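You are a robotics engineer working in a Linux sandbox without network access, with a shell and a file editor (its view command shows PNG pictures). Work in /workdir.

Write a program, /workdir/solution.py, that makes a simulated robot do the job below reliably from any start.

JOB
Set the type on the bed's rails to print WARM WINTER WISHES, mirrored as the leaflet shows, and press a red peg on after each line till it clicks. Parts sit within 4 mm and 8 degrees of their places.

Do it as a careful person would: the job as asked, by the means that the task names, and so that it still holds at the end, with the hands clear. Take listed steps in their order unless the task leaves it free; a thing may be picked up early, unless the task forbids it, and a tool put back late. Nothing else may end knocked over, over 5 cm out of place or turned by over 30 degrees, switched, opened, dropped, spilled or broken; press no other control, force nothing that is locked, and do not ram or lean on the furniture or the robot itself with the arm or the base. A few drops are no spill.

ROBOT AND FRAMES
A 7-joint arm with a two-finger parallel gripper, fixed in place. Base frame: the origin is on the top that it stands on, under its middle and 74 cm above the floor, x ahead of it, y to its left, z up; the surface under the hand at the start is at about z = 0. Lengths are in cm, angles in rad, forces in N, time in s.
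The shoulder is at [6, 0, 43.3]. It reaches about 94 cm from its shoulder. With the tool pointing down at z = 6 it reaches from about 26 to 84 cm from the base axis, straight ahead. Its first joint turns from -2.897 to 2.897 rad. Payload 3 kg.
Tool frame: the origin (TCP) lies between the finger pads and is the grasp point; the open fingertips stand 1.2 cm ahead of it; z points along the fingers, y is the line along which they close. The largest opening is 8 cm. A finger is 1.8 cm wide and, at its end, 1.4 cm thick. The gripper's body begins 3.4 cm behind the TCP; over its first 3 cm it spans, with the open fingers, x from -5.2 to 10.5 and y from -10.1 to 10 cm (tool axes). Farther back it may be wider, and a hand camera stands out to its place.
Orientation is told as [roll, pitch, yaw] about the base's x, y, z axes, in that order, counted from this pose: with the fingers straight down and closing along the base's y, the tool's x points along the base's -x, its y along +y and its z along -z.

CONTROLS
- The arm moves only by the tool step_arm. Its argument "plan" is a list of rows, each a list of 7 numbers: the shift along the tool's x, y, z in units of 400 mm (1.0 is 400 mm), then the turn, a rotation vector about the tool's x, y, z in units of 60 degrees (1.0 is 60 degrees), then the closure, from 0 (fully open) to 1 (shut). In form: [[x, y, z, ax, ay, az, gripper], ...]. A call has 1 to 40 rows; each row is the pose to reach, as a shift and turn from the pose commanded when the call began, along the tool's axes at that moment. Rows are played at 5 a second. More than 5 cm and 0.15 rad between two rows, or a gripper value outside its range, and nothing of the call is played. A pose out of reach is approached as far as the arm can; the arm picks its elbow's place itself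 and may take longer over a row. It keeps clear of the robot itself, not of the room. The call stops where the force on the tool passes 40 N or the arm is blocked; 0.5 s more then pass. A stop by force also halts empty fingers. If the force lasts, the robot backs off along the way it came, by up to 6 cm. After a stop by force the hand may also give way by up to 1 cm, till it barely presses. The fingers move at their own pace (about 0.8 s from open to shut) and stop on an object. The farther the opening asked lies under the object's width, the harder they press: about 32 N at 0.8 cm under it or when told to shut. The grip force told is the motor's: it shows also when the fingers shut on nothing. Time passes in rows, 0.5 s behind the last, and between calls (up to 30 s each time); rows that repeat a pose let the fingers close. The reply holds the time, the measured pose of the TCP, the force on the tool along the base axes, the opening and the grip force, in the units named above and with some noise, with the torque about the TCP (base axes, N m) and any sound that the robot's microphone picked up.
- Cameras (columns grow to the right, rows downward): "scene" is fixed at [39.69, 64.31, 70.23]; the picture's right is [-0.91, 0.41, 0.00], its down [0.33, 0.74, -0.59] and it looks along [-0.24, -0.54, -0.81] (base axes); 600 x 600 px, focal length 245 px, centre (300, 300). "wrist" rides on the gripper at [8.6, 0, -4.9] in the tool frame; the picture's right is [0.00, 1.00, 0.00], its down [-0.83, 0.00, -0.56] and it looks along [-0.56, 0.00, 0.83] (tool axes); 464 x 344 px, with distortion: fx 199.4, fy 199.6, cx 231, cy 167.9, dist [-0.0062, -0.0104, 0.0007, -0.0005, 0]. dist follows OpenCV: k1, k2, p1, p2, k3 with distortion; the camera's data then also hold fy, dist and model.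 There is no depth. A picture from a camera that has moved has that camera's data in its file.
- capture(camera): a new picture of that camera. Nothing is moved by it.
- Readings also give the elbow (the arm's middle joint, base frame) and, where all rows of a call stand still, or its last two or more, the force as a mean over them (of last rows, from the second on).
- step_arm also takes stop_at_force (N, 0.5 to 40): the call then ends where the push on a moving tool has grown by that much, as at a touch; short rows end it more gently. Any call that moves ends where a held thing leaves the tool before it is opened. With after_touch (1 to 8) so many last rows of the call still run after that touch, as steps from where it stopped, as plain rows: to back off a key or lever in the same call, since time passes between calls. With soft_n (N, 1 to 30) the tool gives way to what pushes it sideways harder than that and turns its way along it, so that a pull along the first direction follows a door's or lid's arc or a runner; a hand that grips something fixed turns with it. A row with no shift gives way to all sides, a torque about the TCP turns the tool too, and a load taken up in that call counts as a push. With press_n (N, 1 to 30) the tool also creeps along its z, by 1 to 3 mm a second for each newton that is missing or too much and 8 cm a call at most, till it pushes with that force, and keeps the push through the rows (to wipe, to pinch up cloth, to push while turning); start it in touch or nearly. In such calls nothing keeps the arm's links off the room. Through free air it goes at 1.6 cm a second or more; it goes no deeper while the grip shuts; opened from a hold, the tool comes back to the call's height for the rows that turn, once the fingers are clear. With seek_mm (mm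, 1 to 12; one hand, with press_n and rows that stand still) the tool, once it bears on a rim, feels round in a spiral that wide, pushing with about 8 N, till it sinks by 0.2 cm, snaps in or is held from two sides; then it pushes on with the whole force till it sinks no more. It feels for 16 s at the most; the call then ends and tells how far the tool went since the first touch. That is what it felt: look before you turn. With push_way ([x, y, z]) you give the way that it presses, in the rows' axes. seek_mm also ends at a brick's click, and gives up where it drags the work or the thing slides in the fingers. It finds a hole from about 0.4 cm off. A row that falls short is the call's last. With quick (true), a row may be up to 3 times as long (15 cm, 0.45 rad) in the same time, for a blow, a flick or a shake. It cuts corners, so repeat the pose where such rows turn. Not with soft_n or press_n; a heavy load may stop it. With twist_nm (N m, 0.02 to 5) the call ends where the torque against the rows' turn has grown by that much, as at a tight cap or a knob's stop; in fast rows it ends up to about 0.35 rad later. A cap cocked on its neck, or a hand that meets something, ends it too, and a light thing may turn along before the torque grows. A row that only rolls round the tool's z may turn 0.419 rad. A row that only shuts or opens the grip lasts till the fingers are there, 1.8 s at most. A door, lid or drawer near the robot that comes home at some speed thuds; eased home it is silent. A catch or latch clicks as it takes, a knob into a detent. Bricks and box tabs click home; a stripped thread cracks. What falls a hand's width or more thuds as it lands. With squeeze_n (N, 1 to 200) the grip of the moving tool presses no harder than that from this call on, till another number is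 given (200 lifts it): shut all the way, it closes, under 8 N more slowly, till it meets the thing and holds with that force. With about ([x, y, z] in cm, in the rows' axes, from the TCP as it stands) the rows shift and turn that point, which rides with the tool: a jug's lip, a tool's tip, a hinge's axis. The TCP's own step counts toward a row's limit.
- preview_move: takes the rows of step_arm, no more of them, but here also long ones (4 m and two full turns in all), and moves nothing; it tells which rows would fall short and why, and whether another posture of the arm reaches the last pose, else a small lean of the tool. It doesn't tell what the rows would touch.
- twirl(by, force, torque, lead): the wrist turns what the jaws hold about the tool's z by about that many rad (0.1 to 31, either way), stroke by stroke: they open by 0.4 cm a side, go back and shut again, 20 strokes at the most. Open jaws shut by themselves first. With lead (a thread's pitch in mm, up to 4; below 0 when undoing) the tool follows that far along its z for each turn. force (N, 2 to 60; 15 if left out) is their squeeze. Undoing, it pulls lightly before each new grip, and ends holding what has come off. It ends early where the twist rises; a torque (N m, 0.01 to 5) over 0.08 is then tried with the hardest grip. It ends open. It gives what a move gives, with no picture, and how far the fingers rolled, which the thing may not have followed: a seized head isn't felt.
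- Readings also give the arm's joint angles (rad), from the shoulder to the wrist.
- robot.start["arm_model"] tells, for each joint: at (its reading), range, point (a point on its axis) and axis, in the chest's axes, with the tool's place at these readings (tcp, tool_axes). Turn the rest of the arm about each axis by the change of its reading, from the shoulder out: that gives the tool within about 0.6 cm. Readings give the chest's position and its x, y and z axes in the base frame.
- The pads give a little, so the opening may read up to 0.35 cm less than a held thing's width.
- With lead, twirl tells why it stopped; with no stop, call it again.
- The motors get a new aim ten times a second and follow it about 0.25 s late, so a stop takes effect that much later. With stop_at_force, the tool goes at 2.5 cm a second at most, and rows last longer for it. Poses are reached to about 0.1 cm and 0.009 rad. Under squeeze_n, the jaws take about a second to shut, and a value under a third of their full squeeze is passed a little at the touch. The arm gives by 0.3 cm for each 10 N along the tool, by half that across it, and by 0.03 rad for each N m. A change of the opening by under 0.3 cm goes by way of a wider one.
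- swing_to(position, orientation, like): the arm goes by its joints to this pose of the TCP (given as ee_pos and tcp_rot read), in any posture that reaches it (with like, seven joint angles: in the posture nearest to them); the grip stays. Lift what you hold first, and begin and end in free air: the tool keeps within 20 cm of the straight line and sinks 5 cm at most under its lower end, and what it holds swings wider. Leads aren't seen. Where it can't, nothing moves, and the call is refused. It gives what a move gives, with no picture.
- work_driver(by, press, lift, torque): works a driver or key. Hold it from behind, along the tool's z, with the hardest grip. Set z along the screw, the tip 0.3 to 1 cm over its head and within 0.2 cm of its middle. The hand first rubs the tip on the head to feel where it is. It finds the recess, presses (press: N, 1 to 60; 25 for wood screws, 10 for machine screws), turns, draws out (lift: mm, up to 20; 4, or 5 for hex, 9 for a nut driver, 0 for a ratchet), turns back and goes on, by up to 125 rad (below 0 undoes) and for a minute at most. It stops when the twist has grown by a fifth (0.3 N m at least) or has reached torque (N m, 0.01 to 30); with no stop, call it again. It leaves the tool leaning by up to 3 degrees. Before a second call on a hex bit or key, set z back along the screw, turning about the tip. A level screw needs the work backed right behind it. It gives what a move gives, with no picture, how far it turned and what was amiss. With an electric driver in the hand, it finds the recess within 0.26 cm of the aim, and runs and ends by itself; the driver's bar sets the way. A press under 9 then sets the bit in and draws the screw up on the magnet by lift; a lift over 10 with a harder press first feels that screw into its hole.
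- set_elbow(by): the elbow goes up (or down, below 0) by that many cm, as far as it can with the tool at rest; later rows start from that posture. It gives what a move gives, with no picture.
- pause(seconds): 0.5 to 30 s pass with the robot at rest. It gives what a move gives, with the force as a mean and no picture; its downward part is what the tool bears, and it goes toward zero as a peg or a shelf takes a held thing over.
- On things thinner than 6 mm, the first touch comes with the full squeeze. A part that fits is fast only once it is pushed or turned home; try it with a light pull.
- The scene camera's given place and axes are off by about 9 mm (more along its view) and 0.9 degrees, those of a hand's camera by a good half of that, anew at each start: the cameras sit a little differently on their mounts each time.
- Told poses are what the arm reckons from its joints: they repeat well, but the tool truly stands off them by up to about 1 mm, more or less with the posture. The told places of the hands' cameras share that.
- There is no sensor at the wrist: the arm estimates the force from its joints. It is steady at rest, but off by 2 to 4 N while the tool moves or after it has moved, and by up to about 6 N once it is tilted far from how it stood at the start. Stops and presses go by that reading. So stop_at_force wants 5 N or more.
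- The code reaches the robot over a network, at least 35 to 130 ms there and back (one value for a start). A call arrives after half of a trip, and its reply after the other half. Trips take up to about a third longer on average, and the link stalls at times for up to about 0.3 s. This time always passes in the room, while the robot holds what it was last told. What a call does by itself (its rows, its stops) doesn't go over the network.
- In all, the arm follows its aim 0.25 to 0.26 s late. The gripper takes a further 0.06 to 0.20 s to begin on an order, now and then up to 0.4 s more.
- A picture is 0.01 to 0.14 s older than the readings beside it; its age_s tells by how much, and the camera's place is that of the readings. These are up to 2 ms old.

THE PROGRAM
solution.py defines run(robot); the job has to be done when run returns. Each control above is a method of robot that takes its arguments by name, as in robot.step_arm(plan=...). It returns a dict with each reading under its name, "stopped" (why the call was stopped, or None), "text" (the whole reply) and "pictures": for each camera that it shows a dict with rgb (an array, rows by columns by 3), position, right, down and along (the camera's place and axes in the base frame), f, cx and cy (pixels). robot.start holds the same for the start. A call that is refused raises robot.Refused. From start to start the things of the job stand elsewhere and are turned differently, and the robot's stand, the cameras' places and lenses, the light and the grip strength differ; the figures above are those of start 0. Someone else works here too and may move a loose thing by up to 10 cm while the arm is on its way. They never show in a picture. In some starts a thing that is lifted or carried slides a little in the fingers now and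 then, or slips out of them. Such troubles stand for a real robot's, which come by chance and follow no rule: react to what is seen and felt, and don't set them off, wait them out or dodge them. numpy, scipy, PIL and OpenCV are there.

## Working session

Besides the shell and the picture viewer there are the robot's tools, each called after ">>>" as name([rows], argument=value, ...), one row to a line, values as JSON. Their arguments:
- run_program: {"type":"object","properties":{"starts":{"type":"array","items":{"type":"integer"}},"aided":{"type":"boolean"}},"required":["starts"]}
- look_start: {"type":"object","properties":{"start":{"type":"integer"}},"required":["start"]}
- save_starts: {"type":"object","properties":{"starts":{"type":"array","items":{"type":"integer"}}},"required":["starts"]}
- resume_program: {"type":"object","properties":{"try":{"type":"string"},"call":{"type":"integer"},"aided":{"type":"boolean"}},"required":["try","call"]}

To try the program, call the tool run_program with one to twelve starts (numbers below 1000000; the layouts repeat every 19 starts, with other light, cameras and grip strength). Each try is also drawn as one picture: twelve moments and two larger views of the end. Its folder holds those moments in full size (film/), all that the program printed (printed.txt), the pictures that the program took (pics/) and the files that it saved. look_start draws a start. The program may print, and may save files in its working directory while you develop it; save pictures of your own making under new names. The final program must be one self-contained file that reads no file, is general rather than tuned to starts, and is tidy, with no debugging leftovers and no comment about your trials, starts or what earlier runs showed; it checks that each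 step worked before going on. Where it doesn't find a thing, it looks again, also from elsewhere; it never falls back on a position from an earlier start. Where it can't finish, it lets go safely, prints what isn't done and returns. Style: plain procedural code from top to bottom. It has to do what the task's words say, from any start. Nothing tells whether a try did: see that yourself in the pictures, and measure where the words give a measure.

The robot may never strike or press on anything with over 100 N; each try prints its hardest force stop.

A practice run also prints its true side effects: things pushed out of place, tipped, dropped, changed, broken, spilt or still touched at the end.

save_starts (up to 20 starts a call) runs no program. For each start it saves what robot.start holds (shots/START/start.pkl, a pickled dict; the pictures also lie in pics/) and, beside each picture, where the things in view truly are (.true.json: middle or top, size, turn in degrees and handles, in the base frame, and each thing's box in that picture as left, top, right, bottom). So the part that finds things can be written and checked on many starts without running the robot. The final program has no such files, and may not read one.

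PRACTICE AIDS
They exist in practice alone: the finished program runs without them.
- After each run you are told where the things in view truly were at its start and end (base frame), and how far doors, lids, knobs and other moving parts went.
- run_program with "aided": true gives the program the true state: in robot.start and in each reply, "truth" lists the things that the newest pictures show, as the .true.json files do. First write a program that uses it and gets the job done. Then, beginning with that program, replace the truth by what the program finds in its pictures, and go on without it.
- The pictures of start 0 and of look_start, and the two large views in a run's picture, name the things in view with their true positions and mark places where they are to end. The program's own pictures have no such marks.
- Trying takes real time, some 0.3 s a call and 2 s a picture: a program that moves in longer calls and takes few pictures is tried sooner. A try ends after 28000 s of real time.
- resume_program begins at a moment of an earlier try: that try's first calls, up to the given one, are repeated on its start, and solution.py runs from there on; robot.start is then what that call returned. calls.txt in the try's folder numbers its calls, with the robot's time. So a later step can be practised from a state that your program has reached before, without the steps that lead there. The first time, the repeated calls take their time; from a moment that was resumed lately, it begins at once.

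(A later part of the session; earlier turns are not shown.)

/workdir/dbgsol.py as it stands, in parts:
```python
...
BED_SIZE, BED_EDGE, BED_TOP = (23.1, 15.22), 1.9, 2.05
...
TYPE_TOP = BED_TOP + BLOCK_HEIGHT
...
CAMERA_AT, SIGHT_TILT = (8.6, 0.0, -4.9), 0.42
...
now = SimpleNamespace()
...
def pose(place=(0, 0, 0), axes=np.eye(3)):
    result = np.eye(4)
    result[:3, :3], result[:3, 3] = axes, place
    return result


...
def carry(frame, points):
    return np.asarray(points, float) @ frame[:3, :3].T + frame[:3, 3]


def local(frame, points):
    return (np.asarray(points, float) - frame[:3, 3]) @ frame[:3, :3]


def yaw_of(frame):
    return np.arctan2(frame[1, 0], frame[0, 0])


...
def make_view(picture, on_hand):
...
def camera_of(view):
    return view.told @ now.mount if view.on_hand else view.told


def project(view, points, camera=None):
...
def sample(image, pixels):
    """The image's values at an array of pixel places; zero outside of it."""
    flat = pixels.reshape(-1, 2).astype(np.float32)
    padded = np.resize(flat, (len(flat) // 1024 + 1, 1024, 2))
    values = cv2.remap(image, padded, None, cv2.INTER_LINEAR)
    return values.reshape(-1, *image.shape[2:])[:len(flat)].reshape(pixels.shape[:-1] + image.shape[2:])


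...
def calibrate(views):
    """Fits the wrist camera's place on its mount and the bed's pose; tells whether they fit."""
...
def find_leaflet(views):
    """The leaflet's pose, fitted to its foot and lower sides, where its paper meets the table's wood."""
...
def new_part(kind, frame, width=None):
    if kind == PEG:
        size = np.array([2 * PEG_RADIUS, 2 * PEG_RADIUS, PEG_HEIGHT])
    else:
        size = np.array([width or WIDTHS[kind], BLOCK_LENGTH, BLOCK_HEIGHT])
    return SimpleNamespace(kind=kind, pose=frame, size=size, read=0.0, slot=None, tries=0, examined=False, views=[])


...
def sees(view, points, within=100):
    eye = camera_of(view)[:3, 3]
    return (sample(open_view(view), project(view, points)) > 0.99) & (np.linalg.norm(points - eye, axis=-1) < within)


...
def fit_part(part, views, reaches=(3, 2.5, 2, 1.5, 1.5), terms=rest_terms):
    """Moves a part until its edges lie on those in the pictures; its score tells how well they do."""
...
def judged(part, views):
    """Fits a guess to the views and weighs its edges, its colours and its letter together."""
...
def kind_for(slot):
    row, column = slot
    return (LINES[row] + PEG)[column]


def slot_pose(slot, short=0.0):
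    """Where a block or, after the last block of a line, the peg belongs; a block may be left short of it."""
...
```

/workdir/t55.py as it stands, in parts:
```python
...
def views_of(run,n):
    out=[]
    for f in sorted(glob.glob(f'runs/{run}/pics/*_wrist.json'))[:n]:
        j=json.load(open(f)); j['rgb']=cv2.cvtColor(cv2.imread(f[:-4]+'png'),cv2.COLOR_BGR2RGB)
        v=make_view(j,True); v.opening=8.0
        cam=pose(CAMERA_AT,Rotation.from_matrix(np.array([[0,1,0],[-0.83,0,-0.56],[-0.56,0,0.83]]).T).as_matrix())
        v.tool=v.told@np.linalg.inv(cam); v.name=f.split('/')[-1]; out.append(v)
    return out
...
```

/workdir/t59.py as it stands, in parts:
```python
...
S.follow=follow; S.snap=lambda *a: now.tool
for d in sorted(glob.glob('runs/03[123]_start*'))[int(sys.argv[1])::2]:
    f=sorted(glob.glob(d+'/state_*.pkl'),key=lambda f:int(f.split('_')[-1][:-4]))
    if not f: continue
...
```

```bash
cd /workdir && export OMP_NUM_THREADS=1 OPENBLAS_NUM_THREADS=1 && cat > fin2.py <<'EOF'
import pickle, numpy as np, json, glob, cv2, sys
import dbgsol as S
from dbgsol import *
S.DBG=lambda *a: None
true={}
for d in sorted(glob.glob('runs/03[123]_start*')):
    s=int(d.split('start')[1]); f=sorted(glob.glob(d+'/state_*.pkl'),key=lambda f:int(f.split('_')[-1][:-4]))
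    if f: true[s%19]=pickle.load(open(f[0],'rb'))
cam=pose(CAMERA_AT,Rotation.from_matrix(np.array([[0,1,0],[-0.83,0,-0.56],[-0.56,0,0.83]]).T).as_matrix())
def load(f):
    j=json.load(open(f)); j['rgb']=cv2.cvtColor(cv2.imread(f[:-4]+'png'),cv2.COLOR_BGR2RGB)
    v=make_view(j,True); v.opening=8.0; v.tool=v.told@np.linalg.inv(cam); return v
tiles=[]
for d in sorted(glob.glob(f'runs/{sys.argv[1]}_start*')):
    s=int(d.split('start')[1]); vars(now).update(true[s%19]); now.parts=[]; now.mount=np.eye(4); now.leaflet_doubt=(0,0)
    fs=sorted(glob.glob(d+'/pics/*_wrist.json'),key=lambda f:int(f.split('/')[-1].split('_')[0]))
    first=[load(f) for f in fs[1:17]]; calibrate(first); L0=find_leaflet(first)
    last=[load(f) for f in fs[-4:]]; L1=find_leaflet(last)
    row=f'{s} leaflet moved {np.round(local(now.bed,L1[:3,3])-local(now.bed,L0[:3,3]),1)[:2]}'
    for slot in ((0,5),(1,6),(2,6),(2,2),(2,5)):
        goal=slot_pose(slot); p=judged(fit_part(new_part(kind_for(slot),goal),last,(4,3,2)),last)
        row+=f' {p.kind} {np.round(local(goal,p.pose[:3,3]),2)}'
    print(row)
    v=min(last,key=lambda v:camera_of(v)[2,2]+0.002*camera_of(v)[2,3]*10)
    xs,ys=np.meshgrid(np.arange(-10,9,0.05),np.arange(8,-8,-0.05))
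    pts=carry(now.bed,np.stack([xs,ys,np.full_like(xs,TYPE_TOP)],-1))
    im=cv2.cvtColor(sample(v.rgb,project(v,pts)),cv2.COLOR_RGB2BGR).copy(); cv2.putText(im,str(s),(3,15),0,0.5,(0,255,255),1); tiles.append(im)
while len(tiles)%4: tiles.append(tiles[0]*0)
cv2.imwrite('a.png',np.vstack([np.hstack(tiles[k:k+4]) for k in range(0,len(tiles),4)]))
EOF
python3 fin2.py 036
```

```text
704 leaflet moved [-0.6  0.4] o [ 0.08 -0.01 -0.01] o [ 0.06 -0.   -0.  ] o [ 0.06 -0.06 -0.  ] S [ 0.03 -0.05 -0.  ] S [ 0.13 -0.07 -0.  ]
713 leaflet moved [-0.3  0.2] o [ 0.06 -0.   -0.01] o [ 0.06  0.   -0.01] o [ 0.05 -0.01 -0.  ] S [ 0.02 -0.05 -0.  ] S [ 0.14  0.04 -0.  ]
714 leaflet moved [0.6 0.3] o [ 0.07  0.03 -0.  ] o [ 0.03  0.01 -0.01] o [ 0.13 -0.02 -0.  ] S [ 0.   -0.02 -0.  ] S [ 0.14  0.   -0.  ]
715 leaflet moved [0.5 0.4] o [ 0.02 -0.05 -0.01] o [ 0.03 -0.05 -0.01] o [ 0.03 -0.06 -0.  ] S [ 0.   -0.04 -0.  ] S [ 0.04 -0.07 -0.  ]
716 leaflet moved [0.6 0.4] o [0.15 0.05 0.  ] o [ 0.16  0.02 -0.  ] o [ 0.13  0.02 -0.  ] S [0.05 0.03 0.  ] S [ 0.07  0.07 -0.  ]
717 leaflet moved [-0.6  0.3] o [ 0.02  0.02 -0.  ] o [ 0.02 -0.01 -0.  ] o [ 0.02 -0.01 -0.01] S [-0.04 -0.04 -0.  ] S [-0.09  0.02 -0.01]
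718 leaflet moved [-0.4  0.4] o [ 0.09 -0.06 -0.01] o [ 0.13 -0.05 -0.  ] o [ 0.15 -0.11 -0.01] S [ 0.03 -0.03  0.  ] S [ 0.09 -0.02 -0.  ]
719 leaflet moved [0.2 0.3] o [ 0.02  0.02 -0.  ] o [ 0.02  0.01 -0.01] o [ 0.01 -0.05 -0.  ] S [-0.03 -0.03  0.  ] S [-0.07 -0.   -0.  ]
720 leaflet moved [0.6 0.4] o [ 0.17  0.06 -0.01] o [ 0.13  0.04 -0.01] o [ 0.14  0.   -0.  ] S [ 0.09  0.04 -0.  ] S [ 0.04  0.05 -0.  ]
721 leaflet moved [0.6 0.2] o [ 0.05 -0.01 -0.01] o [ 0.05 -0.02 -0.01] o [ 0.07 -0.02 -0.01] S [ 0.    0.01 -0.  ] S [ 0.05 -0.04 -0.  ]
722 leaflet moved [0.3 0.3] o [-0.04 -0.06 -0.01] o [-0.01 -0.08 -0.01] o [ 0.02 -0.08 -0.01] S [ 0.01 -0.05  0.  ] S [ 0.04 -0.1  -0.  ]
723 leaflet moved [-0.6  0.3] o [ 0.03 -0.02 -0.01] o [ 0.03  0.01 -0.01] o [ 0.03  0.02 -0.  ] S [ 0.05 -0.02 -0.  ] S [ 0.05 -0.05 -0.  ]
```

View /workdir/a.png

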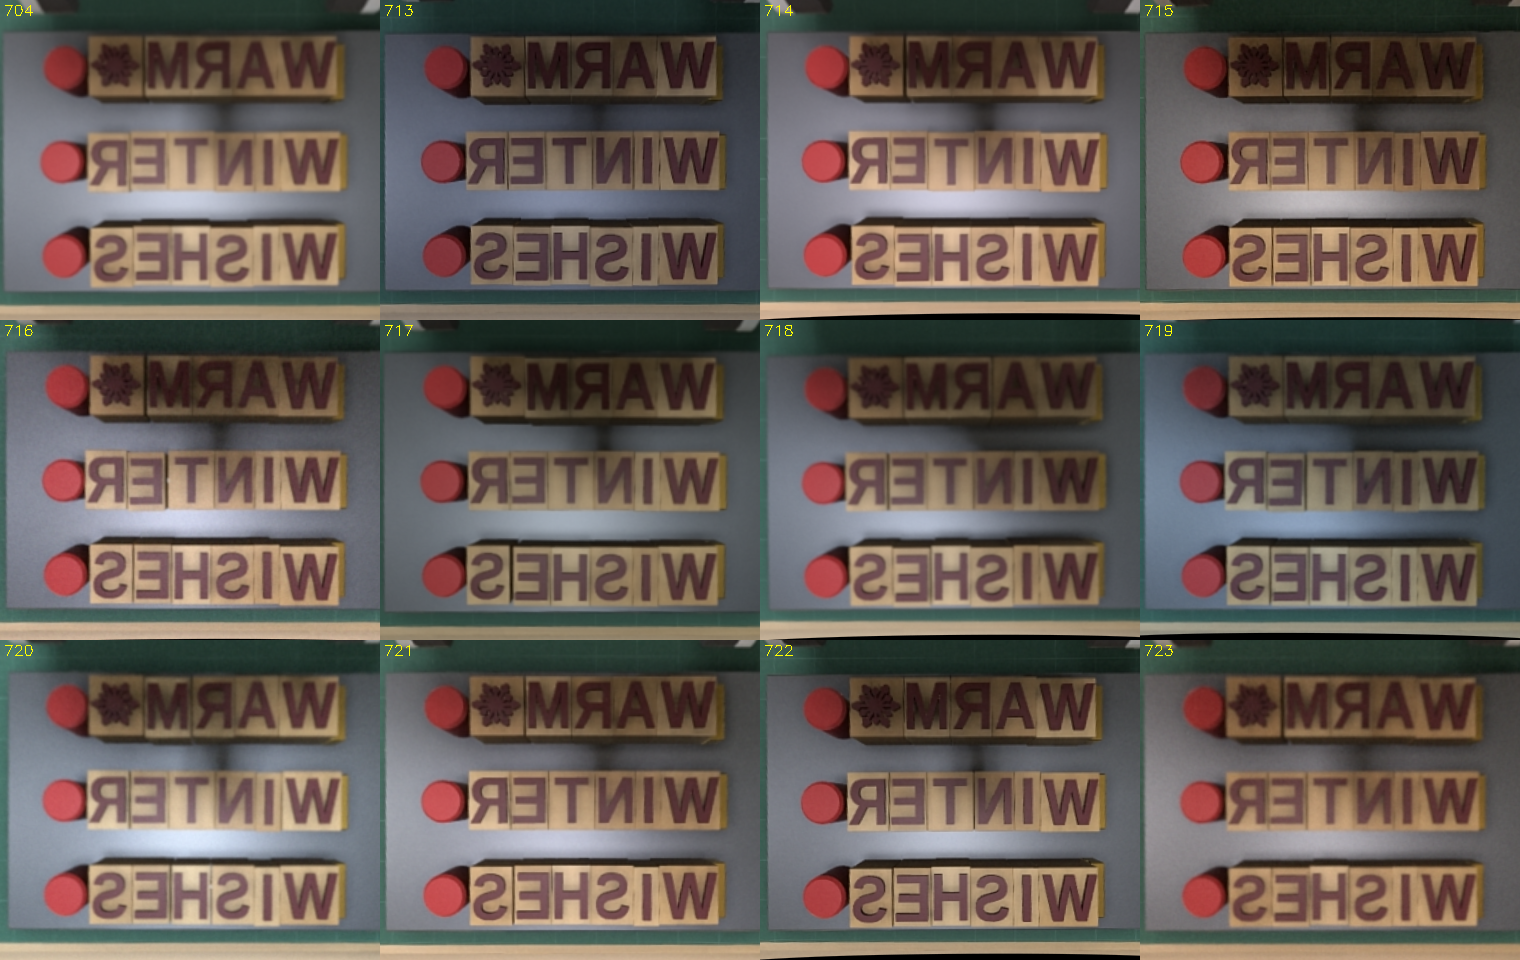

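>>> run_program(starts=[724,725,726,727,728,729,730,731,733,734,736,738])

```text
start 724: the program ran to its end; ended at 831 s after 540 calls; force stops 0; side effects: none; picture: runs/037_start724/film.png
truly, at the start (base frame, cm): letter w block middle [76.0, -18.7, 1.2], turned 88.0 degrees; letter a block middle [58.6, -29.2, 2.1], turned 115.0 degrees; letter r block middle [54.3, -4.8, 1.2], turned -48.0 degrees; letter m block middle [0.6, -21.4, 1.2], turned -159.0 degrees; snowflake block middle [10.3, -23.5, 2.1], turned 83.0 degrees; letter w block middle [33.0, -36.2, 2.1], turned -59.0 degrees; letter i block middle [4.9, -34.0, 2.1], turned 152.0 degrees; letter n block middle [67.6, -44.6, 1.6], turned 4.0 degrees; letter t block middle [50.8, -37.1, 2.1], turned 80.0 degrees; letter e block middle [26.8, -40.4, 2.1], turned 73.0 degrees; letter r block middle [58.2, -17.6, 2.1], turned -83.0 degrees; letter w block middle [29.9, -13.0, 1.2], turned -162.0 degrees; letter i block middle [59.5, -37.4, 2.1], turned 143.0 degrees; letter s block middle [38.9, -45.7, 1.1], turned -73.0 degrees; letter h block middle [19.6, -33.8, 2.1], turned -25.0 degrees; letter e block middle [72.2, -40.8, 2.1], turned -106.0 degrees
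truly, at the end (base frame, cm): letter w block middle [33.0, -24.5, 3.2], turned -180.0 degrees; letter a block middle [35.8, -29.3, 3.2], turned 180.0 degrees; letter r block middle [38.0, -29.3, 3.2], turned 180.0 degrees; letter m block middle [40.2, -29.3, 3.2], turned 180.0 degrees; snowflake block middle [42.8, -29.3, 3.2], turned 0.0 degrees; letter w block middle [33.1, -29.3, 3.2], turned -180.0 degrees; letter i block middle [35.2, -19.7, 3.2], turned -180.0 degrees; letter n block middle [36.8, -24.5, 3.2], turned -180.0 degrees; letter t block middle [39.0, -24.5, 3.2], turned -180.0 degrees; letter e block middle [41.0, -19.7, 3.2], turned -180.0 degrees; letter r block middle [43.2, -24.5, 3.2], turned 180.0 degrees; letter w block middle [33.0, -19.7, 3.2], turned -180.0 degrees; letter i block middle [35.1, -24.5, 3.2], turned -180.0 degrees; letter s block middle [43.2, -19.6, 3.2], turned -180.0 degrees; letter h block middle [39.0, -19.7, 3.2], turned -180.0 degrees; letter e block middle [41.2, -24.5, 3.2], turned -180.0 degrees
A part slipped out of the fingers; looking for it.

start 725: the program ran to its end; ended at 775 s after 529 calls; force stops 0; side effects: none; picture: runs/037_start725/film.png
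truly, at the start (base frame, cm): letter w block middle [13.0, 57.3, 1.2], turned 180.0 degrees; letter a block middle [10.5, 50.1, 1.2], turned 83.0 degrees; letter r block middle [40.1, 65.1, 2.1], turned -162.0 degrees; letter m block middle [23.3, 13.0, 2.1], turned -115.0 degrees; snowflake block middle [45.1, 15.4, 1.4], turned -158.0 degrees; letter w block middle [40.3, 39.2, 2.1], turned 94.0 degrees; letter i block middle [44.2, 9.3, 1.7], turned 72.0 degrees; letter n block middle [36.1, 44.4, 2.1], turned 11.0 degrees; letter t block middle [24.9, 74.0, 1.6], turned 179.0 degrees; letter e block middle [33.3, 5.0, 2.1], turned 106.0 degrees; letter r block middle [18.9, 61.1, 2.1], turned -77.0 degrees; letter w block middle [41.6, 21.3, 2.1], turned 144.0 degrees; letter i block middle [38.1, 75.6, 1.2], turned -99.0 degrees; letter s block middle [9.4, 28.3, 1.2], turned 85.0 degrees; letter h block middle [26.4, -0.1, 1.2], turned -39.0 degrees; letter e block middle [29.3, 75.6, 1.2], turned 177.0 degrees
truly, at the end (base frame, cm): letter w block middle [29.4, 33.1, 3.2], turned -90.0 degrees; letter a block middle [29.4, 35.7, 3.2], turned -90.0 degrees; letter r block middle [24.6, 43.3, 3.2], turned -90.0 degrees; letter m block middle [29.3, 40.1, 3.2], turned -90.0 degrees; snowflake block middle [29.4, 42.8, 3.2], turned -90.0 degrees; letter w block middle [19.7, 33.0, 3.2], turned -90.0 degrees; letter i block middle [24.6, 35.1, 3.2], turned -90.0 degrees; letter n block middle [24.6, 36.8, 3.2], turned 90.0 degrees; letter t block middle [24.5, 39.0, 3.2], turned -91.0 degrees; letter e block middle [24.5, 41.2, 3.2], turned -89.0 degrees; letter r block middle [29.4, 37.9, 3.2], turned -90.0 degrees; letter w block middle [24.5, 32.9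, 3.2], turned -90.0 degrees; letter i block middle [19.7, 35.2, 3.2], turned 90.0 degrees; letter s block middle [19.7, 43.2, 3.2], turned -90.0 degrees; letter h block middle [19.7, 39.0, 3.2], turned -90.0 degrees; letter e block middle [19.7, 41.0, 3.2], turned -90.0 degrees

start 726: the program ran to its end; ended at 792 s after 527 calls; force stops 0; side effects: none; picture: runs/037_start726/film.png
truly, at the start (base frame, cm): letter w block middle [47.6, 34.3, 1.2], turned -179.0 degrees; letter a block middle [63.0, 27.9, 2.1], turned -25.0 degrees; letter r block middle [68.2, 45.0, 1.2], turned -145.0 degrees; letter m block middle [26.2, -22.1, 1.6], turned 129.0 degrees; snowflake block middle [36.3, -17.7, 2.1], turned 161.0 degrees; letter w block middle [27.8, 20.1, 1.2], turned -156.0 degrees; letter i block middle [26.2, -11.5, 2.1], turned 108.0 degrees; letter n block middle [63.4, 14.6, 2.1], turned 134.0 degrees; letter t block middle [71.7, 22.6, 2.1], turned -19.0 degrees; letter e block middle [47.3, -8.6, 2.1], turned 63.0 degrees; letter r block middle [40.7, 27.7, 1.2], turned 59.0 degrees; letter w block middle [44.0, -16.4, 2.1], turned 98.0 degrees; letter i block middle [25.3, 10.4, 1.2], turned 142.0 degrees; letter s block middle [33.9, 15.2, 1.2], turned -58.0 degrees; letter h block middle [27.7, -5.4, 2.1], turned -7.0 degrees; letter e block middle [75.8, 13.5, 1.7], turned -115.0 degrees
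truly, at the end (base frame, cm): letter w block middle [44.2, 2.7, 3.2], turned -135.0 degrees; letter a block middle [46.0, 4.5, 3.2], turned -135.0 degrees; letter r block middle [47.9, 13.2, 3.2], turned -135.0 degrees; letter m block middle [49.1, 7.6, 3.2], turned -135.0 degrees; snowflake block middle [51.0, 9.5, 3.2], turned -135.0 degrees; letter w block middle [40.6, 6.0, 3.2], turned -135.0 degrees; letter i block middle [42.2, 7.5, 3.2], turned -135.0 degrees; letter n block middle [43.4, 8.7, 3.2], turned 45.0 degrees; letter t block middle [45.0, 10.3, 3.2], turned -135.0 degrees; letter e block middle [46.4, 11.8, 3.2], turned -135.0 degrees; letter r block middle [47.6, 6.1, 3.2], turned -135.0 degrees; letter w block middle [37.3, 9.5, 3.2], turned -135.0 degrees; letter i block middle [38.8, 11.0, 3.2], turned 45.0 degrees; letter s block middle [40.0, 12.2, 3.2], turned -135.0 degrees; letter h block middle [41.5, 13.7, 3.2], turned -135.0 degrees; letter e block middle [42.9, 15.1, 3.2], turned -136.0 degrees
A part slipped out of the fingers; looking for it.

start 727: the program ran to its end; ended at 1445 s after 936 calls; force stops 0; side effects: none; picture: runs/037_start727/film.png
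truly, at the start (base frame, cm): letter w block middle [66.5, 14.8, 2.1], turned 130.0 degrees; letter a block middle [45.2, 28.7, 1.1], turned 130.0 degrees; letter r block middle [35.1, 19.7, 1.2], turned -39.0 degrees; letter m block middle [32.0, -12.4, 2.1], turned 161.0 degrees; snowflake block middle [29.9, -36.3, 1.2], turned -38.0 degrees; letter w block middle [15.6, -18.1, 1.7], turned 120.0 degrees; letter i block middle [17.9, -22.5, 0.7], turned 35.0 degrees; letter n block middle [62.2, 23.3, 2.1], turned 26.0 degrees; letter t block middle [28.6, 23.4, 1.2], turned -80.0 degrees; letter e block middle [29.9, -17.6, 2.1], turned -29.0 degrees; letter r block middle [63.1, 7.0, 2.1], turned 4.0 degrees; letter w block middle [28.6, -26.0, 2.1], turned -83.0 degrees; letter i block middle [59.9, 40.4, 1.2], turned -112.0 degrees; letter s block middle [21.1, -15.7, 2.1], turned -26.0 degrees; letter h block middle [45.1, -3.8, 2.1], turned -56.0 degrees; letter e block middle [54.9, -5.2, 2.1], turned -79.0 degrees
truly, at the end (base frame, cm): letter w block middle [38.0, 1.7, 3.2], turned -133.0 degrees; letter a block middle [61.0, 9.4, 2.1], turned -150.0 degrees; letter r block middle [35.1, 19.7, 1.2], turned -39.0 degrees; letter m block middle [47.0, 4.2, 3.2], turned -133.0 degrees; snowflake block middle [48.8, 6.0, 3.2], turned -133.0 degrees; letter w block middle [15.5, -18.2, 1.7], turned 123.0 degrees; letter i block middle [35.4, 29.1, 1.2], turned 90.0 degrees; letter n block middle [62.1, 23.2, 2.1], turned 26.0 degrees; letter t block middle [28.6, 23.4, 1.2], turned -80.0 degrees; letter e block middle [29.9, -17.7, 2.1], turned -29.0 degrees; letter r block middle [48.9, -1.3, 2.4], turned -152.0 degrees; letter w block middle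 [41.6, -1.4, 3.2], turned -133.0 degrees; letter i block middle [50.9, 22.0, 2.1], turned 60.0 degrees; letter s block middle [21.0, -15.7, 2.1], turned -26.0 degrees; letter h block middle [45.3, -4.1, 2.1], turned -67.0 degrees; letter e block middle [54.9, -5.2, 2.1], turned -79.0 degrees
A part slipped out of the fingers; looking for it.
The fingers missed a part; looking at it again.
The fingers missed a part; looking at it again.
The fingers missed a part; looking at it again.
The fingers missed a part; looking at it again.
The fingers missed a part; looking at it again.
The fingers missed a part; looking at it again.
Not done: line 2, place 2 (I).
Not done: line 2, place 3 (N).
Not done: line 2, place 4 (T).
Not done: line 2, place 5 (E).
Not done: line 2, place 6 (R).
Not done: line 3, place 1 (W).
Not done: line 3, place 2 (I).
Not done: line 3, place 3 (S).
Not done: line 3, place 4 (H).
Not done: line 3, place 5 (E).
Not done: line 3, place 6 (S).
Not done: line 1, place 6 (red peg).
Not done: line 2, place 7 (red peg).
Not done: line 3, place 7 (red peg).

start 728: the program ran to its end; ended at 876 s after 576 calls; force stops 0; side effects: none; picture: runs/037_start728/film.png
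truly, at the start (base frame, cm): letter w block middle [21.7, 72.1, 1.2], turned -43.0 degrees; letter a block middle [45.7, 49.0, 1.1], turned -125.0 degrees; letter r block middle [24.1, 60.4, 2.1], turned -44.0 degrees; letter m block middle [39.4, -6.4, 1.8], turned 30.0 degrees; snowflake block middle [25.8, 12.0, 2.1], turned -85.0 degrees; letter w block middle [35.1, 41.0, 2.1], turned -178.0 degrees; letter i block middle [34.0, -5.3, 2.1], turned 85.0 degrees; letter n block middle [34.7, 58.8, 2.1], turned -37.0 degrees; letter t block middle [35.7, 35.5, 2.1], turned 39.0 degrees; letter e block middle [40.1, 16.7, 2.1], turned 63.0 degrees; letter r block middle [11.0, 39.1, 1.2], turned -138.0 degrees; letter w block middle [42.0, 10.8, 2.1], turned -51.0 degrees; letter i block middle [25.3, 65.9, 1.2], turned 95.0 degrees; letter s block middle [40.0, 2.3, 2.1], turned 104.0 degrees; letter h block middle [21.3, 7.1, 2.1], turned 79.0 degrees; letter e block middle [39.1, 22.8, 2.1], turned -178.0 degrees
truly, at the end (base frame, cm): letter w block middle [29.3, 23.1, 3.2], turned -90.0 degrees; letter a block middle [29.3, 25.8, 3.2], turned -90.0 degrees; letter r block middle [29.3, 28.0, 3.2], turned -90.0 degrees; letter m block middle [29.3, 30.2, 3.2], turned -90.0 degrees; snowflake block middle [29.3, 32.8, 3.2], turned 90.0 degrees; letter w block middle [24.5, 23.0, 3.2], turned -90.0 degrees; letter i block middle [19.7, 25.2, 3.2], turned -90.0 degrees; letter n block middle [24.5, 26.9, 3.2], turned 90.0 degrees; letter t block middle [24.5, 29.1, 3.2], turned -90.0 degrees; letter e block middle [19.7, 31.0, 3.2], turned -90.0 degrees; letter r block middle [24.5, 33.3, 3.2], turned -90.0 degrees; letter w block middle [19.7, 23.1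, 3.2], turned -90.0 degrees; letter i block middle [24.5, 25.2, 3.2], turned 90.0 degrees; letter s block middle [19.7, 27.0, 3.2], turned -90.0 degrees; letter h block middle [19.7, 29.0, 3.2], turned -90.0 degrees; letter e block middle [24.5, 31.2, 3.2], turned -90.0 degrees

start 729: the program ran to its end; ended at 769 s after 492 calls; force stops 0; side effects: none; picture: runs/037_start729/film.png
truly, at the start (base frame, cm): letter w block middle [1.6, 58.3, 1.2], turned 158.0 degrees; letter a block middle [42.2, 57.7, 2.1], turned -179.0 degrees; letter r block middle [16.1, 57.0, 2.1], turned 101.0 degrees; letter m block middle [43.7, 27.8, 1.8], turned 38.0 degrees; snowflake block middle [27.1, 3.1, 1.7], turned 162.0 degrees; letter w block middle [43.9, 35.8, 1.8], turned 14.0 degrees; letter i block middle [32.3, 23.8, 2.1], turned 92.0 degrees; letter n block middle [27.6, 68.5, 2.1], turned 148.0 degrees; letter t block middle [33.2, 58.9, 2.1], turned 0.0 degrees; letter e block middle [40.8, 7.5, 2.1], turned 106.0 degrees; letter r block middle [39.3, 76.5, 1.2], turned -82.0 degrees; letter w block middle [37.7, 16.5, 2.1], turned -25.0 degrees; letter i block middle [24.8, 52.8, 2.1], turned 112.0 degrees; letter s block middle [44.2, 13.8, 1.7], turned -132.0 degrees; letter h block middle [7.6, 34.6, 1.2], turned -24.0 degrees; letter e block middle [38.2, 47.9, 2.1], turned -10.0 degrees
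truly, at the end (base frame, cm): letter w block middle [24.4, 32.9, 3.2], turned -90.0 degrees; letter a block middle [29.3, 35.7, 3.2], turned -90.0 degrees; letter r block middle [29.3, 37.9, 3.2], turned -90.0 degrees; letter m block middle [29.3, 40.1, 3.2], turned -90.0 degrees; snowflake block middle [29.3, 42.8, 3.2], turned -89.0 degrees; letter w block middle [19.6, 33.0, 3.2], turned -90.0 degrees; letter i block middle [19.6, 35.2, 3.2], turned 90.0 degrees; letter n block middle [24.4, 36.7, 3.2], turned 90.0 degrees; letter t block middle [24.5, 38.9, 3.2], turned -90.0 degrees; letter e block middle [24.5, 41.1, 3.2], turned -90.0 degrees; letter r block middle [24.5, 43.2, 3.2], turned -90.0 degrees; letter w block middle [29.3, 33.1, 3.2], turned -90.0 degrees; letter i block middle [24.4, 35.1, 3.2], turned 90.0 degrees; letter s block middle [19.7, 43.1, 3.2], turned -91.0 degrees; letter h block middle [19.6, 39.1, 3.2], turned -90.0 degrees; letter e block middle [19.6, 41.1, 3.2], turned -91.0 degrees

start 730: the program ran to its end; ended at 965 s after 623 calls; force stops 0; side effects: none; picture: runs/037_start730/film.png
truly, at the start (base frame, cm): letter w block middle [28.2, 71.5, 2.1], turned 151.0 degrees; letter a block middle [24.7, 65.4, 2.1], turned -11.0 degrees; letter r block middle [39.5, 76.0, 2.1], turned -54.0 degrees; letter m block middle [43.5, 21.6, 1.8], turned 81.0 degrees; snowflake block middle [36.9, 7.6, 1.6], turned 24.0 degrees; letter w block middle [41.7, 12.1, 2.1], turned 171.0 degrees; letter i block middle [27.6, 23.5, 2.1], turned 124.0 degrees; letter n block middle [17.2, 81.1, 1.2], turned -177.0 degrees; letter t block middle [13.0, 73.1, 1.2], turned 52.0 degrees; letter e block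 middle [37.6, 18.1, 2.1], turned 62.0 degrees; letter r block middle [45.6, 57.6, 1.1], turned -4.0 degrees; letter w block middle [41.5, 44.7, 2.1], turned -6.0 degrees; letter i block middle [42.6, 66.6, 2.1], turned -66.0 degrees; letter s block middle [27.5, 14.2, 2.1], turned -107.0 degrees; letter h block middle [18.9, 58.6, 2.1], turned -88.0 degrees; letter e block middle [1.6, 47.3, 1.2], turned -13.0 degrees
truly, at the end (base frame, cm): letter w block middle [24.6, 37.9, 3.2], turned -90.0 degrees; letter a block middle [29.3, 40.7, 3.2], turned -90.0 degrees; letter r block middle [29.3, 42.9, 3.2], turned -90.0 degrees; letter m block middle [29.3, 45.1, 3.2], turned -90.0 degrees; snowflake block middle [29.3, 47.7, 3.2], turned -90.0 degrees; letter w block middle [29.3, 38.1, 3.2], turned -90.0 degrees; letter i block middle [24.5, 40.0, 3.2], turned 90.0 degrees; letter n block middle [24.5, 41.7, 3.2], turned -90.0 degrees; letter t block middle [24.5, 43.9, 3.2], turned -90.0 degrees; letter e block middle [19.6, 46.0, 3.2], turned -90.0 degrees; letter r block middle [24.5, 48.0, 3.2], turned -90.0 degrees; letter w block middle [19.7, 37.9, 3.2], turned -90.0 degrees; letter i block middle [19.7, 40.1, 3.2], turned 90.0 degrees; letter s block middle [19.7, 48.2, 3.2], turned -90.0 degrees; letter h block middle [19.7, 43.9, 3.2], turned -90.0 degrees; letter e block middle [24.4, 46.0, 3.2], turned -90.0 degrees
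A part slipped out of the fingers; looking for it.

start 731: the program ran to its end; ended at 680 s after 469 calls; force stops 0; side effects: none; picture: runs/037_start731/film.png
truly, at the start (base frame, cm): letter w block middle [50.2, 44.8, 1.2], turned 15.0 degrees; letter a block middle [70.5, 15.8, 2.1], turned -61.0 degrees; letter r block middle [66.9, 26.6, 2.1], turned -15.0 degrees; letter m block middle [21.5, -13.9, 2.1], turned 40.0 degrees; snowflake block middle [63.9, 8.3, 2.1], turned -139.0 degrees; letter w block middle [39.8, -19.5, 2.1], turned -84.0 degrees; letter i block middle [31.2, -8.7, 2.1], turned 154.0 degrees; letter n block middle [64.7, 43.5, 1.2], turned -96.0 degrees; letter t block middle [61.5, 39.2, 2.1], turned -135.0 degrees; letter e block middle [24.3, -18.8, 1.8], turned 114.0 degrees; letter r block middle [74.3, 22.8, 2.1], turned 34.0 degrees; letter w block middle [47.4, -10.2, 2.1], turned 4.0 degrees; letter i block middle [71.6, 27.5, 2.1], turned 39.0 degrees; letter s block middle [49.0, -2.9, 2.1], turned 157.0 degrees; letter h block middle [39.5, -10.8, 2.1], turned 105.0 degrees; letter e block middle [65.3, 32.8, 2.1], turned -93.0 degrees
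truly, at the end (base frame, cm): letter w block middle [40.6, 5.9, 3.2], turned -135.0 degrees; letter a block middle [46.0, 4.5, 3.2], turned -135.0 degrees; letter r block middle [47.5, 6.0, 3.2], turned -135.0 degrees; letter m block middle [49.1, 7.6, 3.2], turned -135.0 degrees; snowflake block middle [51.0, 9.4, 3.2], turned -135.0 degrees; letter w block middle [37.2, 9.4, 3.2], turned -135.0 degrees; letter i block middle [38.8, 10.9, 3.2], turned -135.0 degrees; letter n block middle [43.3, 8.6, 3.2], turned -135.0 degrees; letter t block middle [44.8, 10.2, 3.2], turned -135.0 degrees; letter e block middle [42.9, 15.0, 3.2], turned -135.0 degrees; letter r block middle [47.9, 13.1, 3.2], turned -135.0 degrees; letter w block middle [44.1, 2.6, 3.2], turned -135.0 degrees; letter i block middle [42.1, 7.4, 3.2], turned -135.0 degrees; letter s block middle [40.0, 12.1, 3.2], turned -135.0 degrees; letter h block middle [41.5, 13.6, 3.2], turned -136.0 degrees; letter e block middle [46.4, 11.6, 3.2], turned -135.0 degrees

start 733: the program ran to its end; ended at 839 s after 541 calls; force stops 0; side effects: none; picture: runs/037_start733/film.png
truly, at the start (base frame, cm): letter w block middle [25.0, 67.6, 2.1], turned 178.0 degrees; letter a block middle [35.6, 43.2, 2.1], turned -9.0 degrees; letter r block middle [12.7, 69.0, 1.1], turned -17.0 degrees; letter m block middle [37.2, 10.0, 2.1], turned -1.0 degrees; snowflake block middle [7.1, 33.9, 1.2], turned -33.0 degrees; letter w block middle [37.8, 2.3, 1.6], turned -119.0 degrees; letter i block middle [27.4, 1.2, 1.2], turned -28.0 degrees; letter n block middle [26.9, 61.5, 2.1], turned 108.0 degrees; letter t block middle [38.7, 54.6, 2.1], turned 120.0 degrees; letter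 e block middle [41.2, 18.0, 2.1], turned 40.0 degrees; letter r block middle [19.3, 72.4, 2.1], turned 96.0 degrees; letter w block middle [33.0, 1.7, 1.2], turned 177.0 degrees; letter i block middle [29.9, 68.9, 2.1], turned -172.0 degrees; letter s block middle [25.4, 9.5, 2.1], turned 96.0 degrees; letter h block middle [35.6, 34.7, 2.1], turned -37.0 degrees; letter e block middle [26.8, 75.8, 1.2], turned -25.0 degrees
truly, at the end (base frame, cm): letter w block middle [29.3, 33.1, 3.2], turned -90.0 degrees; letter a block middle [29.3, 35.8, 3.2], turned -90.0 degrees; letter r block middle [24.5, 43.2, 3.2], turned -90.0 degrees; letter m block middle [29.2, 40.1, 3.2], turned -90.0 degrees; snowflake block middle [29.3, 42.7, 3.2], turned -90.0 degrees; letter w block middle [19.7, 33.0, 3.2], turned -90.0 degrees; letter i block middle [19.7, 35.2, 3.2], turned -90.0 degrees; letter n block middle [24.5, 36.8, 3.2], turned -90.0 degrees; letter t block middle [24.5, 39.0, 3.2], turned -90.0 degrees; letter e block middle [24.5, 41.1, 3.2], turned -90.0 degrees; letter r block middle [29.3, 37.9, 3.2], turned -90.0 degrees; letter w block middle [24.5, 33.0, 3.2], turned -90.0 degrees; letter i block middle [24.5, 35.1, 3.2], turned -90.0 degrees; letter s block middle [19.7, 36.9, 3.2], turned -90.0 degrees; letter h block middle [19.7, 39.0, 3.2], turned -90.0 degrees; letter e block middle [19.7, 41.0, 3.2], turned -90.0 degrees
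A part slipped out of the fingers; looking for it.
A part slipped out of the fingers; looking for it.
A part slipped out of the fingers; looking for it.
A part slipped out of the fingers; looking for it.

start 734: the program ran to its end; ended at 849 s after 567 calls; force stops 0; side effects: none; picture: runs/037_start734/film.png
truly, at the start (base frame, cm): letter w block middle [21.1, 67.7, 2.1], turned 132.0 degrees; letter a block middle [5.7, 46.5, 1.2], turned -175.0 degrees; letter r block middle [36.8, 55.3, 2.1], turned -81.0 degrees; letter m block middle [41.4, 38.5, 2.1], turned -51.0 degrees; snowflake block middle [38.3, 17.1, 2.1], turned 173.0 degrees; letter w block middle [32.1, 25.0, 2.1], turned -97.0 degrees; letter i block middle [13.5, 38.7, 1.6], turned -86.0 degrees; letter n block middle [16.3, 80.4, 1.0], turned 33.0 degrees; letter t block middle [25.2, 73.8, 2.1], turned 140.0 degrees; letter e block middle [23.1, 16.5, 2.1], turned -69.0 degrees; letter r block middle [42.8, 52.0, 2.1], turned -17.0 degrees; letter w block middle [31.9, 6.2, 1.2], turned -157.0 degrees; letter i block middle [5.9, 60.3, 1.2], turned 32.0 degrees; letter s block middle [43.9, 26.4, 1.8], turned 123.0 degrees; letter h block middle [36.2, 34.4, 2.1], turned -156.0 degrees; letter e block middle [41.0, 67.3, 2.1], turned 54.0 degrees
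truly, at the end (base frame, cm): letter w block middle [29.3, 38.0, 3.2], turned -90.0 degrees; letter a block middle [29.3, 40.6, 3.2], turned -90.0 degrees; letter r block middle [29.3, 42.8, 3.2], turned -90.0 degrees; letter m block middle [29.3, 45.1, 3.2], turned -90.0 degrees; snowflake block middle [29.3, 47.7, 3.2], turned -90.0 degrees; letter w block middle [24.5, 37.9, 3.2], turned -90.0 degrees; letter i block middle [19.7, 40.1, 3.2], turned -90.0 degrees; letter n block middle [24.5, 41.7, 3.2], turned 90.0 degrees; letter t block middle [24.5, 43.9, 3.2], turned -90.0 degrees; letter e block middle [19.6, 46.0, 3.2], turned -90.0 degrees; letter r block middle [24.5, 48.2, 3.2], turned -90.0 degrees; letter w block middle [19.7, 37.9, 3.2], turned -90.0 degrees; letter i block middle [24.5, 40.0, 3.2], turned 90.0 degrees; letter s block middle [19.7, 48.1, 3.2], turned -90.0 degrees; letter h block middle [19.7, 44.0, 3.2], turned -91.0 degrees; letter e block middle [24.5, 46.1, 3.2], turned -90.0 degrees
A part slipped out of the fingers; looking for it.

start 736: the program ran to its end; ended at 873 s after 555 calls; force stops 0; side effects: none; picture: runs/037_start736/film.png
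truly, at the start (base frame, cm): letter w block middle [33.2, 58.1, 2.1], turned 124.0 degrees; letter a block middle [16.6, 73.0, 1.2], turned 100.0 degrees; letter r block middle [22.1, 55.3, 2.1], turned 74.0 degrees; letter m block middle [45.5, 29.3, 1.2], turned 2.0 degrees; snowflake block middle [41.1, 12.1, 2.1], turned -132.0 degrees; letter w block middle [38.0, 32.6, 2.1], turned 2.0 degrees; letter i block middle [6.1, 32.4, 1.2], turned 134.0 degrees; letter n block middle [42.6, 46.0, 2.1], turned -44.0 degrees; letter t block middle [41.0, 56.9, 2.1], turned -106.0 degrees; letter e block middle [28.3, 6.3, 2.1], turned 41.0 degrees; letter r block middle [5.6, 39.2, 1.2], turned -178.0 degrees; letter w block middle [6.6, 25.4, 1.2], turned 158.0 degrees; letter i block middle [10.6, 36.4, 1.2], turned -173.0 degrees; letter s block middle [35.2, 7.4, 2.1], turned -175.0 degrees; letter h block middle [22.0, 11.5, 2.1], turned -122.0 degrees; letter e block middle [8.5, 44.8, 1.2], turned -51.0 degrees
truly, at the end (base frame, cm): letter w block middle [29.3, 27.9, 3.2], turned -91.0 degrees; letter a block middle [29.3, 30.6, 3.2], turned -90.0 degrees; letter r block middle [29.3, 32.8, 3.2], turned -90.0 degrees; letter m block middle [29.3, 35.0, 3.2], turned -90.0 degrees; snowflake block middle [29.4, 37.7, 3.2], turned 90.0 degrees; letter w block middle [24.4, 27.9, 3.2], turned -90.0 degrees; letter i block middle [24.5, 30.0, 3.2], turned 90.0 degrees; letter n block middle [24.5, 31.7, 3.2], turned 90.0 degrees; letter t block middle [24.5, 34.0, 3.2], turned -90.0 degrees; letter e block middle [19.7, 35.9, 3.2], turned -90.0 degrees; letter r block middle [24.6, 38.1, 3.2], turned -90.0 degrees; letter w block middle [19.7, 27.9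, 3.2], turned -90.0 degrees; letter i block middle [19.6, 30.1, 3.2], turned 90.0 degrees; letter s block middle [19.6, 31.8, 3.2], turned -90.0 degrees; letter h block middle [19.7, 34.0, 3.2], turned -90.0 degrees; letter e block middle [24.5, 36.1, 3.2], turned -90.0 degrees
A part slipped out of the fingers; looking for it.

start 738: the program ran to its end; ended at 1119 s after 711 calls; force stops 0; side effects: none; picture: runs/037_start738/film.png
truly, at the start (base frame, cm): letter w block middle [24.7, 63.6, 2.1], turned -93.0 degrees; letter a block middle [5.2, 64.8, 1.2], turned -88.0 degrees; letter r block middle [23.3, 76.1, 1.2], turned 44.0 degrees; letter m block middle [45.9, 13.5, 1.2], turned 2.0 degrees; snowflake block middle [13.3, 49.5, 1.2], turned -99.0 degrees; letter w block middle [43.9, 41.2, 1.8], turned 167.0 degrees; letter i block middle [18.2, 2.0, 1.2], turned 71.0 degrees; letter n block middle [29.0, 59.0, 2.1], turned 85.0 degrees; letter t block middle [18.7, 75.1, 1.2], turned 62.0 degrees; letter e block middle [38.5, 25.0, 2.1], turned -81.0 degrees; letter r block middle [39.1, 60.6, 2.1], turned -23.0 degrees; letter w block middle [44.6, 2.9, 1.2], turned 126.0 degrees; letter i block middle [4.7, 36.3, 1.2], turned -175.0 degrees; letter s block middle [11.9, 35.7, 1.2], turned -108.0 degrees; letter h block middle [44.5, 34.7, 1.6], turned -86.0 degrees; letter e block middle [20.2, 63.3, 2.1], turned -147.0 degrees
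truly, at the end (base frame, cm): letter w block middle [24.5, 32.9, 3.2], turned -90.0 degrees; letter a block middle [29.3, 35.7, 3.2], turned -90.0 degrees; letter r block middle [24.4, 43.3, 3.2], turned -90.0 degrees; letter m block middle [29.3, 40.3, 3.2], turned -90.0 degrees; snowflake block middle [29.3, 42.8, 3.2], turned 90.0 degrees; letter w block middle [19.6, 33.0, 3.2], turned -90.0 degrees; letter i block middle [19.6, 35.2, 3.2], turned -90.0 degrees; letter n block middle [24.5, 36.8, 3.2], turned -90.0 degrees; letter t block middle [24.5, 39.0, 3.2], turned -90.0 degrees; letter e block middle [19.7, 40.9, 3.2], turned -90.0 degrees; letter r block middle [29.2, 38.0, 3.2], turned -90.0 degrees; letter w block middle [29.3, 33.1, 3.2], turned -90.0 degrees; letter i block middle [24.5, 35.1, 3.2], turned 90.0 degrees; letter s block middle [19.6, 36.9, 3.2], turned -90.0 degrees; letter h block middle [19.7, 39.0, 3.2], turned -90.0 degrees; letter e block middle [24.4, 41.1, 3.2], turned -90.0 degrees
```

```bash
cd /workdir && export OMP_NUM_THREADS=1 OPENBLAS_NUM_THREADS=1 && cat > t60.py <<'EOF'
import pickle, numpy as np, json, glob, cv2, sys
import dbgsol as S
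from dbgsol import *
S.DBG=lambda *a: None
src=open('fin2.py').read(); exec(src[src.index('true={}'):src.index('tiles=[]')])
d=sys.argv[1]; s=int(d.split('start')[1]); vars(now).update(true[s%19]); now.parts=[]; now.mount=np.eye(4); now.leaflet_doubt=(0,0)
fs=sorted(glob.glob(d+'/pics/*_wrist.json'),key=lambda f:int(f.split('/')[-1].split('_')[0]))
V=[load(f) for f in fs]; calibrate(V[1:17]); B=now.bed
print(len(V),B[:2,3],np.degrees(yaw_of(B)))
tiles=[]
for k,(f,v) in enumerate(zip(fs,V)):
    if k>16 and sees(v,carry(B,np.array([(7.4,4.8,3.3),(7.4,0,3.3),(0,0,2)])),60).sum()>=2 and len(tiles)<24 and k>=int(sys.argv[2]):
        xs,ys=np.meshgrid(np.arange(-14,14,0.1),np.arange(12,-10,-0.1))
        im=cv2.cvtColor(sample(v.rgb,project(v,carry(B,np.stack([xs,ys,np.full_like(xs,BED_TOP)],-1)))),cv2.COLOR_RGB2BGR).copy()
        cv2.rectangle(im,(int(140-115.5),int(120-76)),(int(140+115.5),int(120+76)),(0,255,255),1)
        cv2.putText(im,f'{k} '+f.split('/')[-1][:4],(3,15),0,0.5,(0,255,255),1); tiles.append(im)
while len(tiles)%6: tiles.append(tiles[0]*0)
cv2.imwrite('a.png',np.vstack([np.hstack(tiles[k:k+6]) for k in range(0,len(tiles),6)]))
EOF
python3 t60.py runs/037_start727 0
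```

```text
188 [40.92574163  6.44311635] -135.0557822112057
```

View /workdir/a.png

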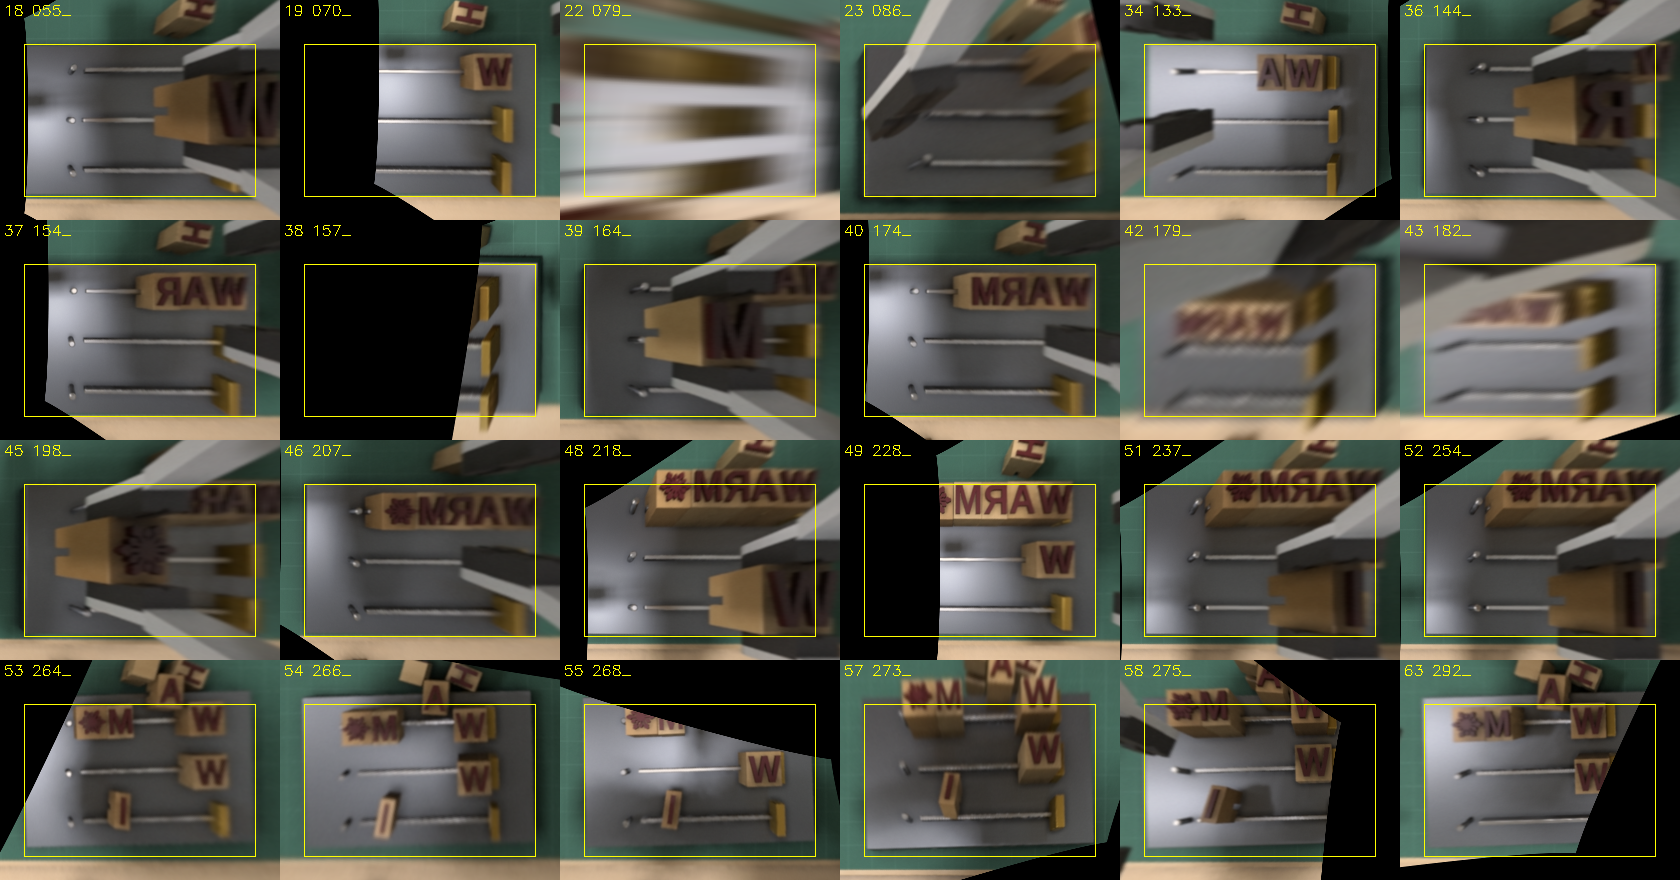

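```bash
cd /workdir && export OMP_NUM_THREADS=1 OPENBLAS_NUM_THREADS=1 && sed -n 218,262p runs/037_start727/calls.txt | tr '\n' ';'; echo; ls runs/037_start727/film; cat > t61.py <<'EOF'
import pickle, numpy as np, json, glob, cv2, sys
import dbgsol as S
from dbgsol import *
S.DBG=lambda *a: None
src=open('fin2.py').read(); exec(src[src.index('true={}'):src.index('tiles=[]')])
d=sys.argv[1]; s=int(d.split('start')[1]); vars(now).update(true[s%19])
fs=sorted(glob.glob(d+'/pics/*_wrist.json'),key=lambda f:int(f.split('/')[-1].split('_')[0]))
tiles=[]
for k in map(int,sys.argv[2:]):
    v=load(fs[k]); print(fs[k],np.round(local(now.bed,v.tool[:3,3]),2),np.round(now.bed[:3,:3].T@v.tool[:3,2],2))
    tiles.append(cv2.cvtColor(v.rgb,cv2.COLOR_RGB2BGR))
cv2.imwrite('a.png',np.vstack([np.hstack(tiles[k:k+3]) for k in range(0,len(tiles),3)]))
EOF
python3 t61.py runs/037_start727 49 50 51 52 53 54
```

```text
218 349.2 s step_arm;219 350.2 s step_arm;220 350.3 s capture;221 351.6 s step_arm;222 352.4 s step_arm;223 354.4 s step_arm;224 355.3 s step_arm;225 358.4 s step_arm;226 360.0 s step_arm;227 361.2 s step_arm;228 363.0 s step_arm;229 363.1 s capture;230 366.6 s step_arm;231 366.9 s capture;232 375.9 s step_arm;233 376.0 s capture;234 379.1 s step_arm;235 379.1 s capture;236 382.3 s step_arm;237 382.5 s capture;238 395.1 s step_arm;239 395.3 s capture;240 399.0 s step_arm;241 399.2 s capture;242 400.5 s step_arm;243 402.6 s step_arm;244 403.9 s step_arm;245 405.7 s step_arm;246 405.8 s capture;247 408.8 s step_arm;248 409.1 s capture;249 410.8 s step_arm;250 413.1 s step_arm;251 414.3 s step_arm;252 416.1 s step_arm;253 416.2 s capture;254 418.4 s step_arm;255 418.5 s capture;256 421.6 s step_arm;257 421.7 s capture;258 424.9 s step_arm;259 425.0 s capture;260 438.2 s step_arm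;261 438.3 s capture;262 440.9 s step_arm;
00_0s.png
01_37s.png
02_95s.png
03_154s.png
04_220s.png
05_343s.png
06_475s.png
07_752s.png
08_879s.png
09_1031s.png
10_1270s.png
11_1445s.png
runs/037_start727/pics/228_wrist.json [ 5.84 -0.02  9.2 ] [ 0.01 -0.   -1.  ]
runs/037_start727/pics/230_wrist.json [-36.95 -10.7    7.12] [ 0.    0.01 -1.  ]
runs/037_start727/pics/237_wrist.json [-4.09 -4.21  8.03] [ 0.  0. -1.]
runs/037_start727/pics/254_wrist.json [-4.21 -4.24  8.1 ] [ 0.01 -0.   -1.  ]
runs/037_start727/pics/264_wrist.json [-1.03  1.68 19.92] [ 0.17 -0.07 -0.98]
runs/037_start727/pics/266_wrist.json [ 3.05  2.32 20.23] [-0.01 -0.09 -1.  ]
```

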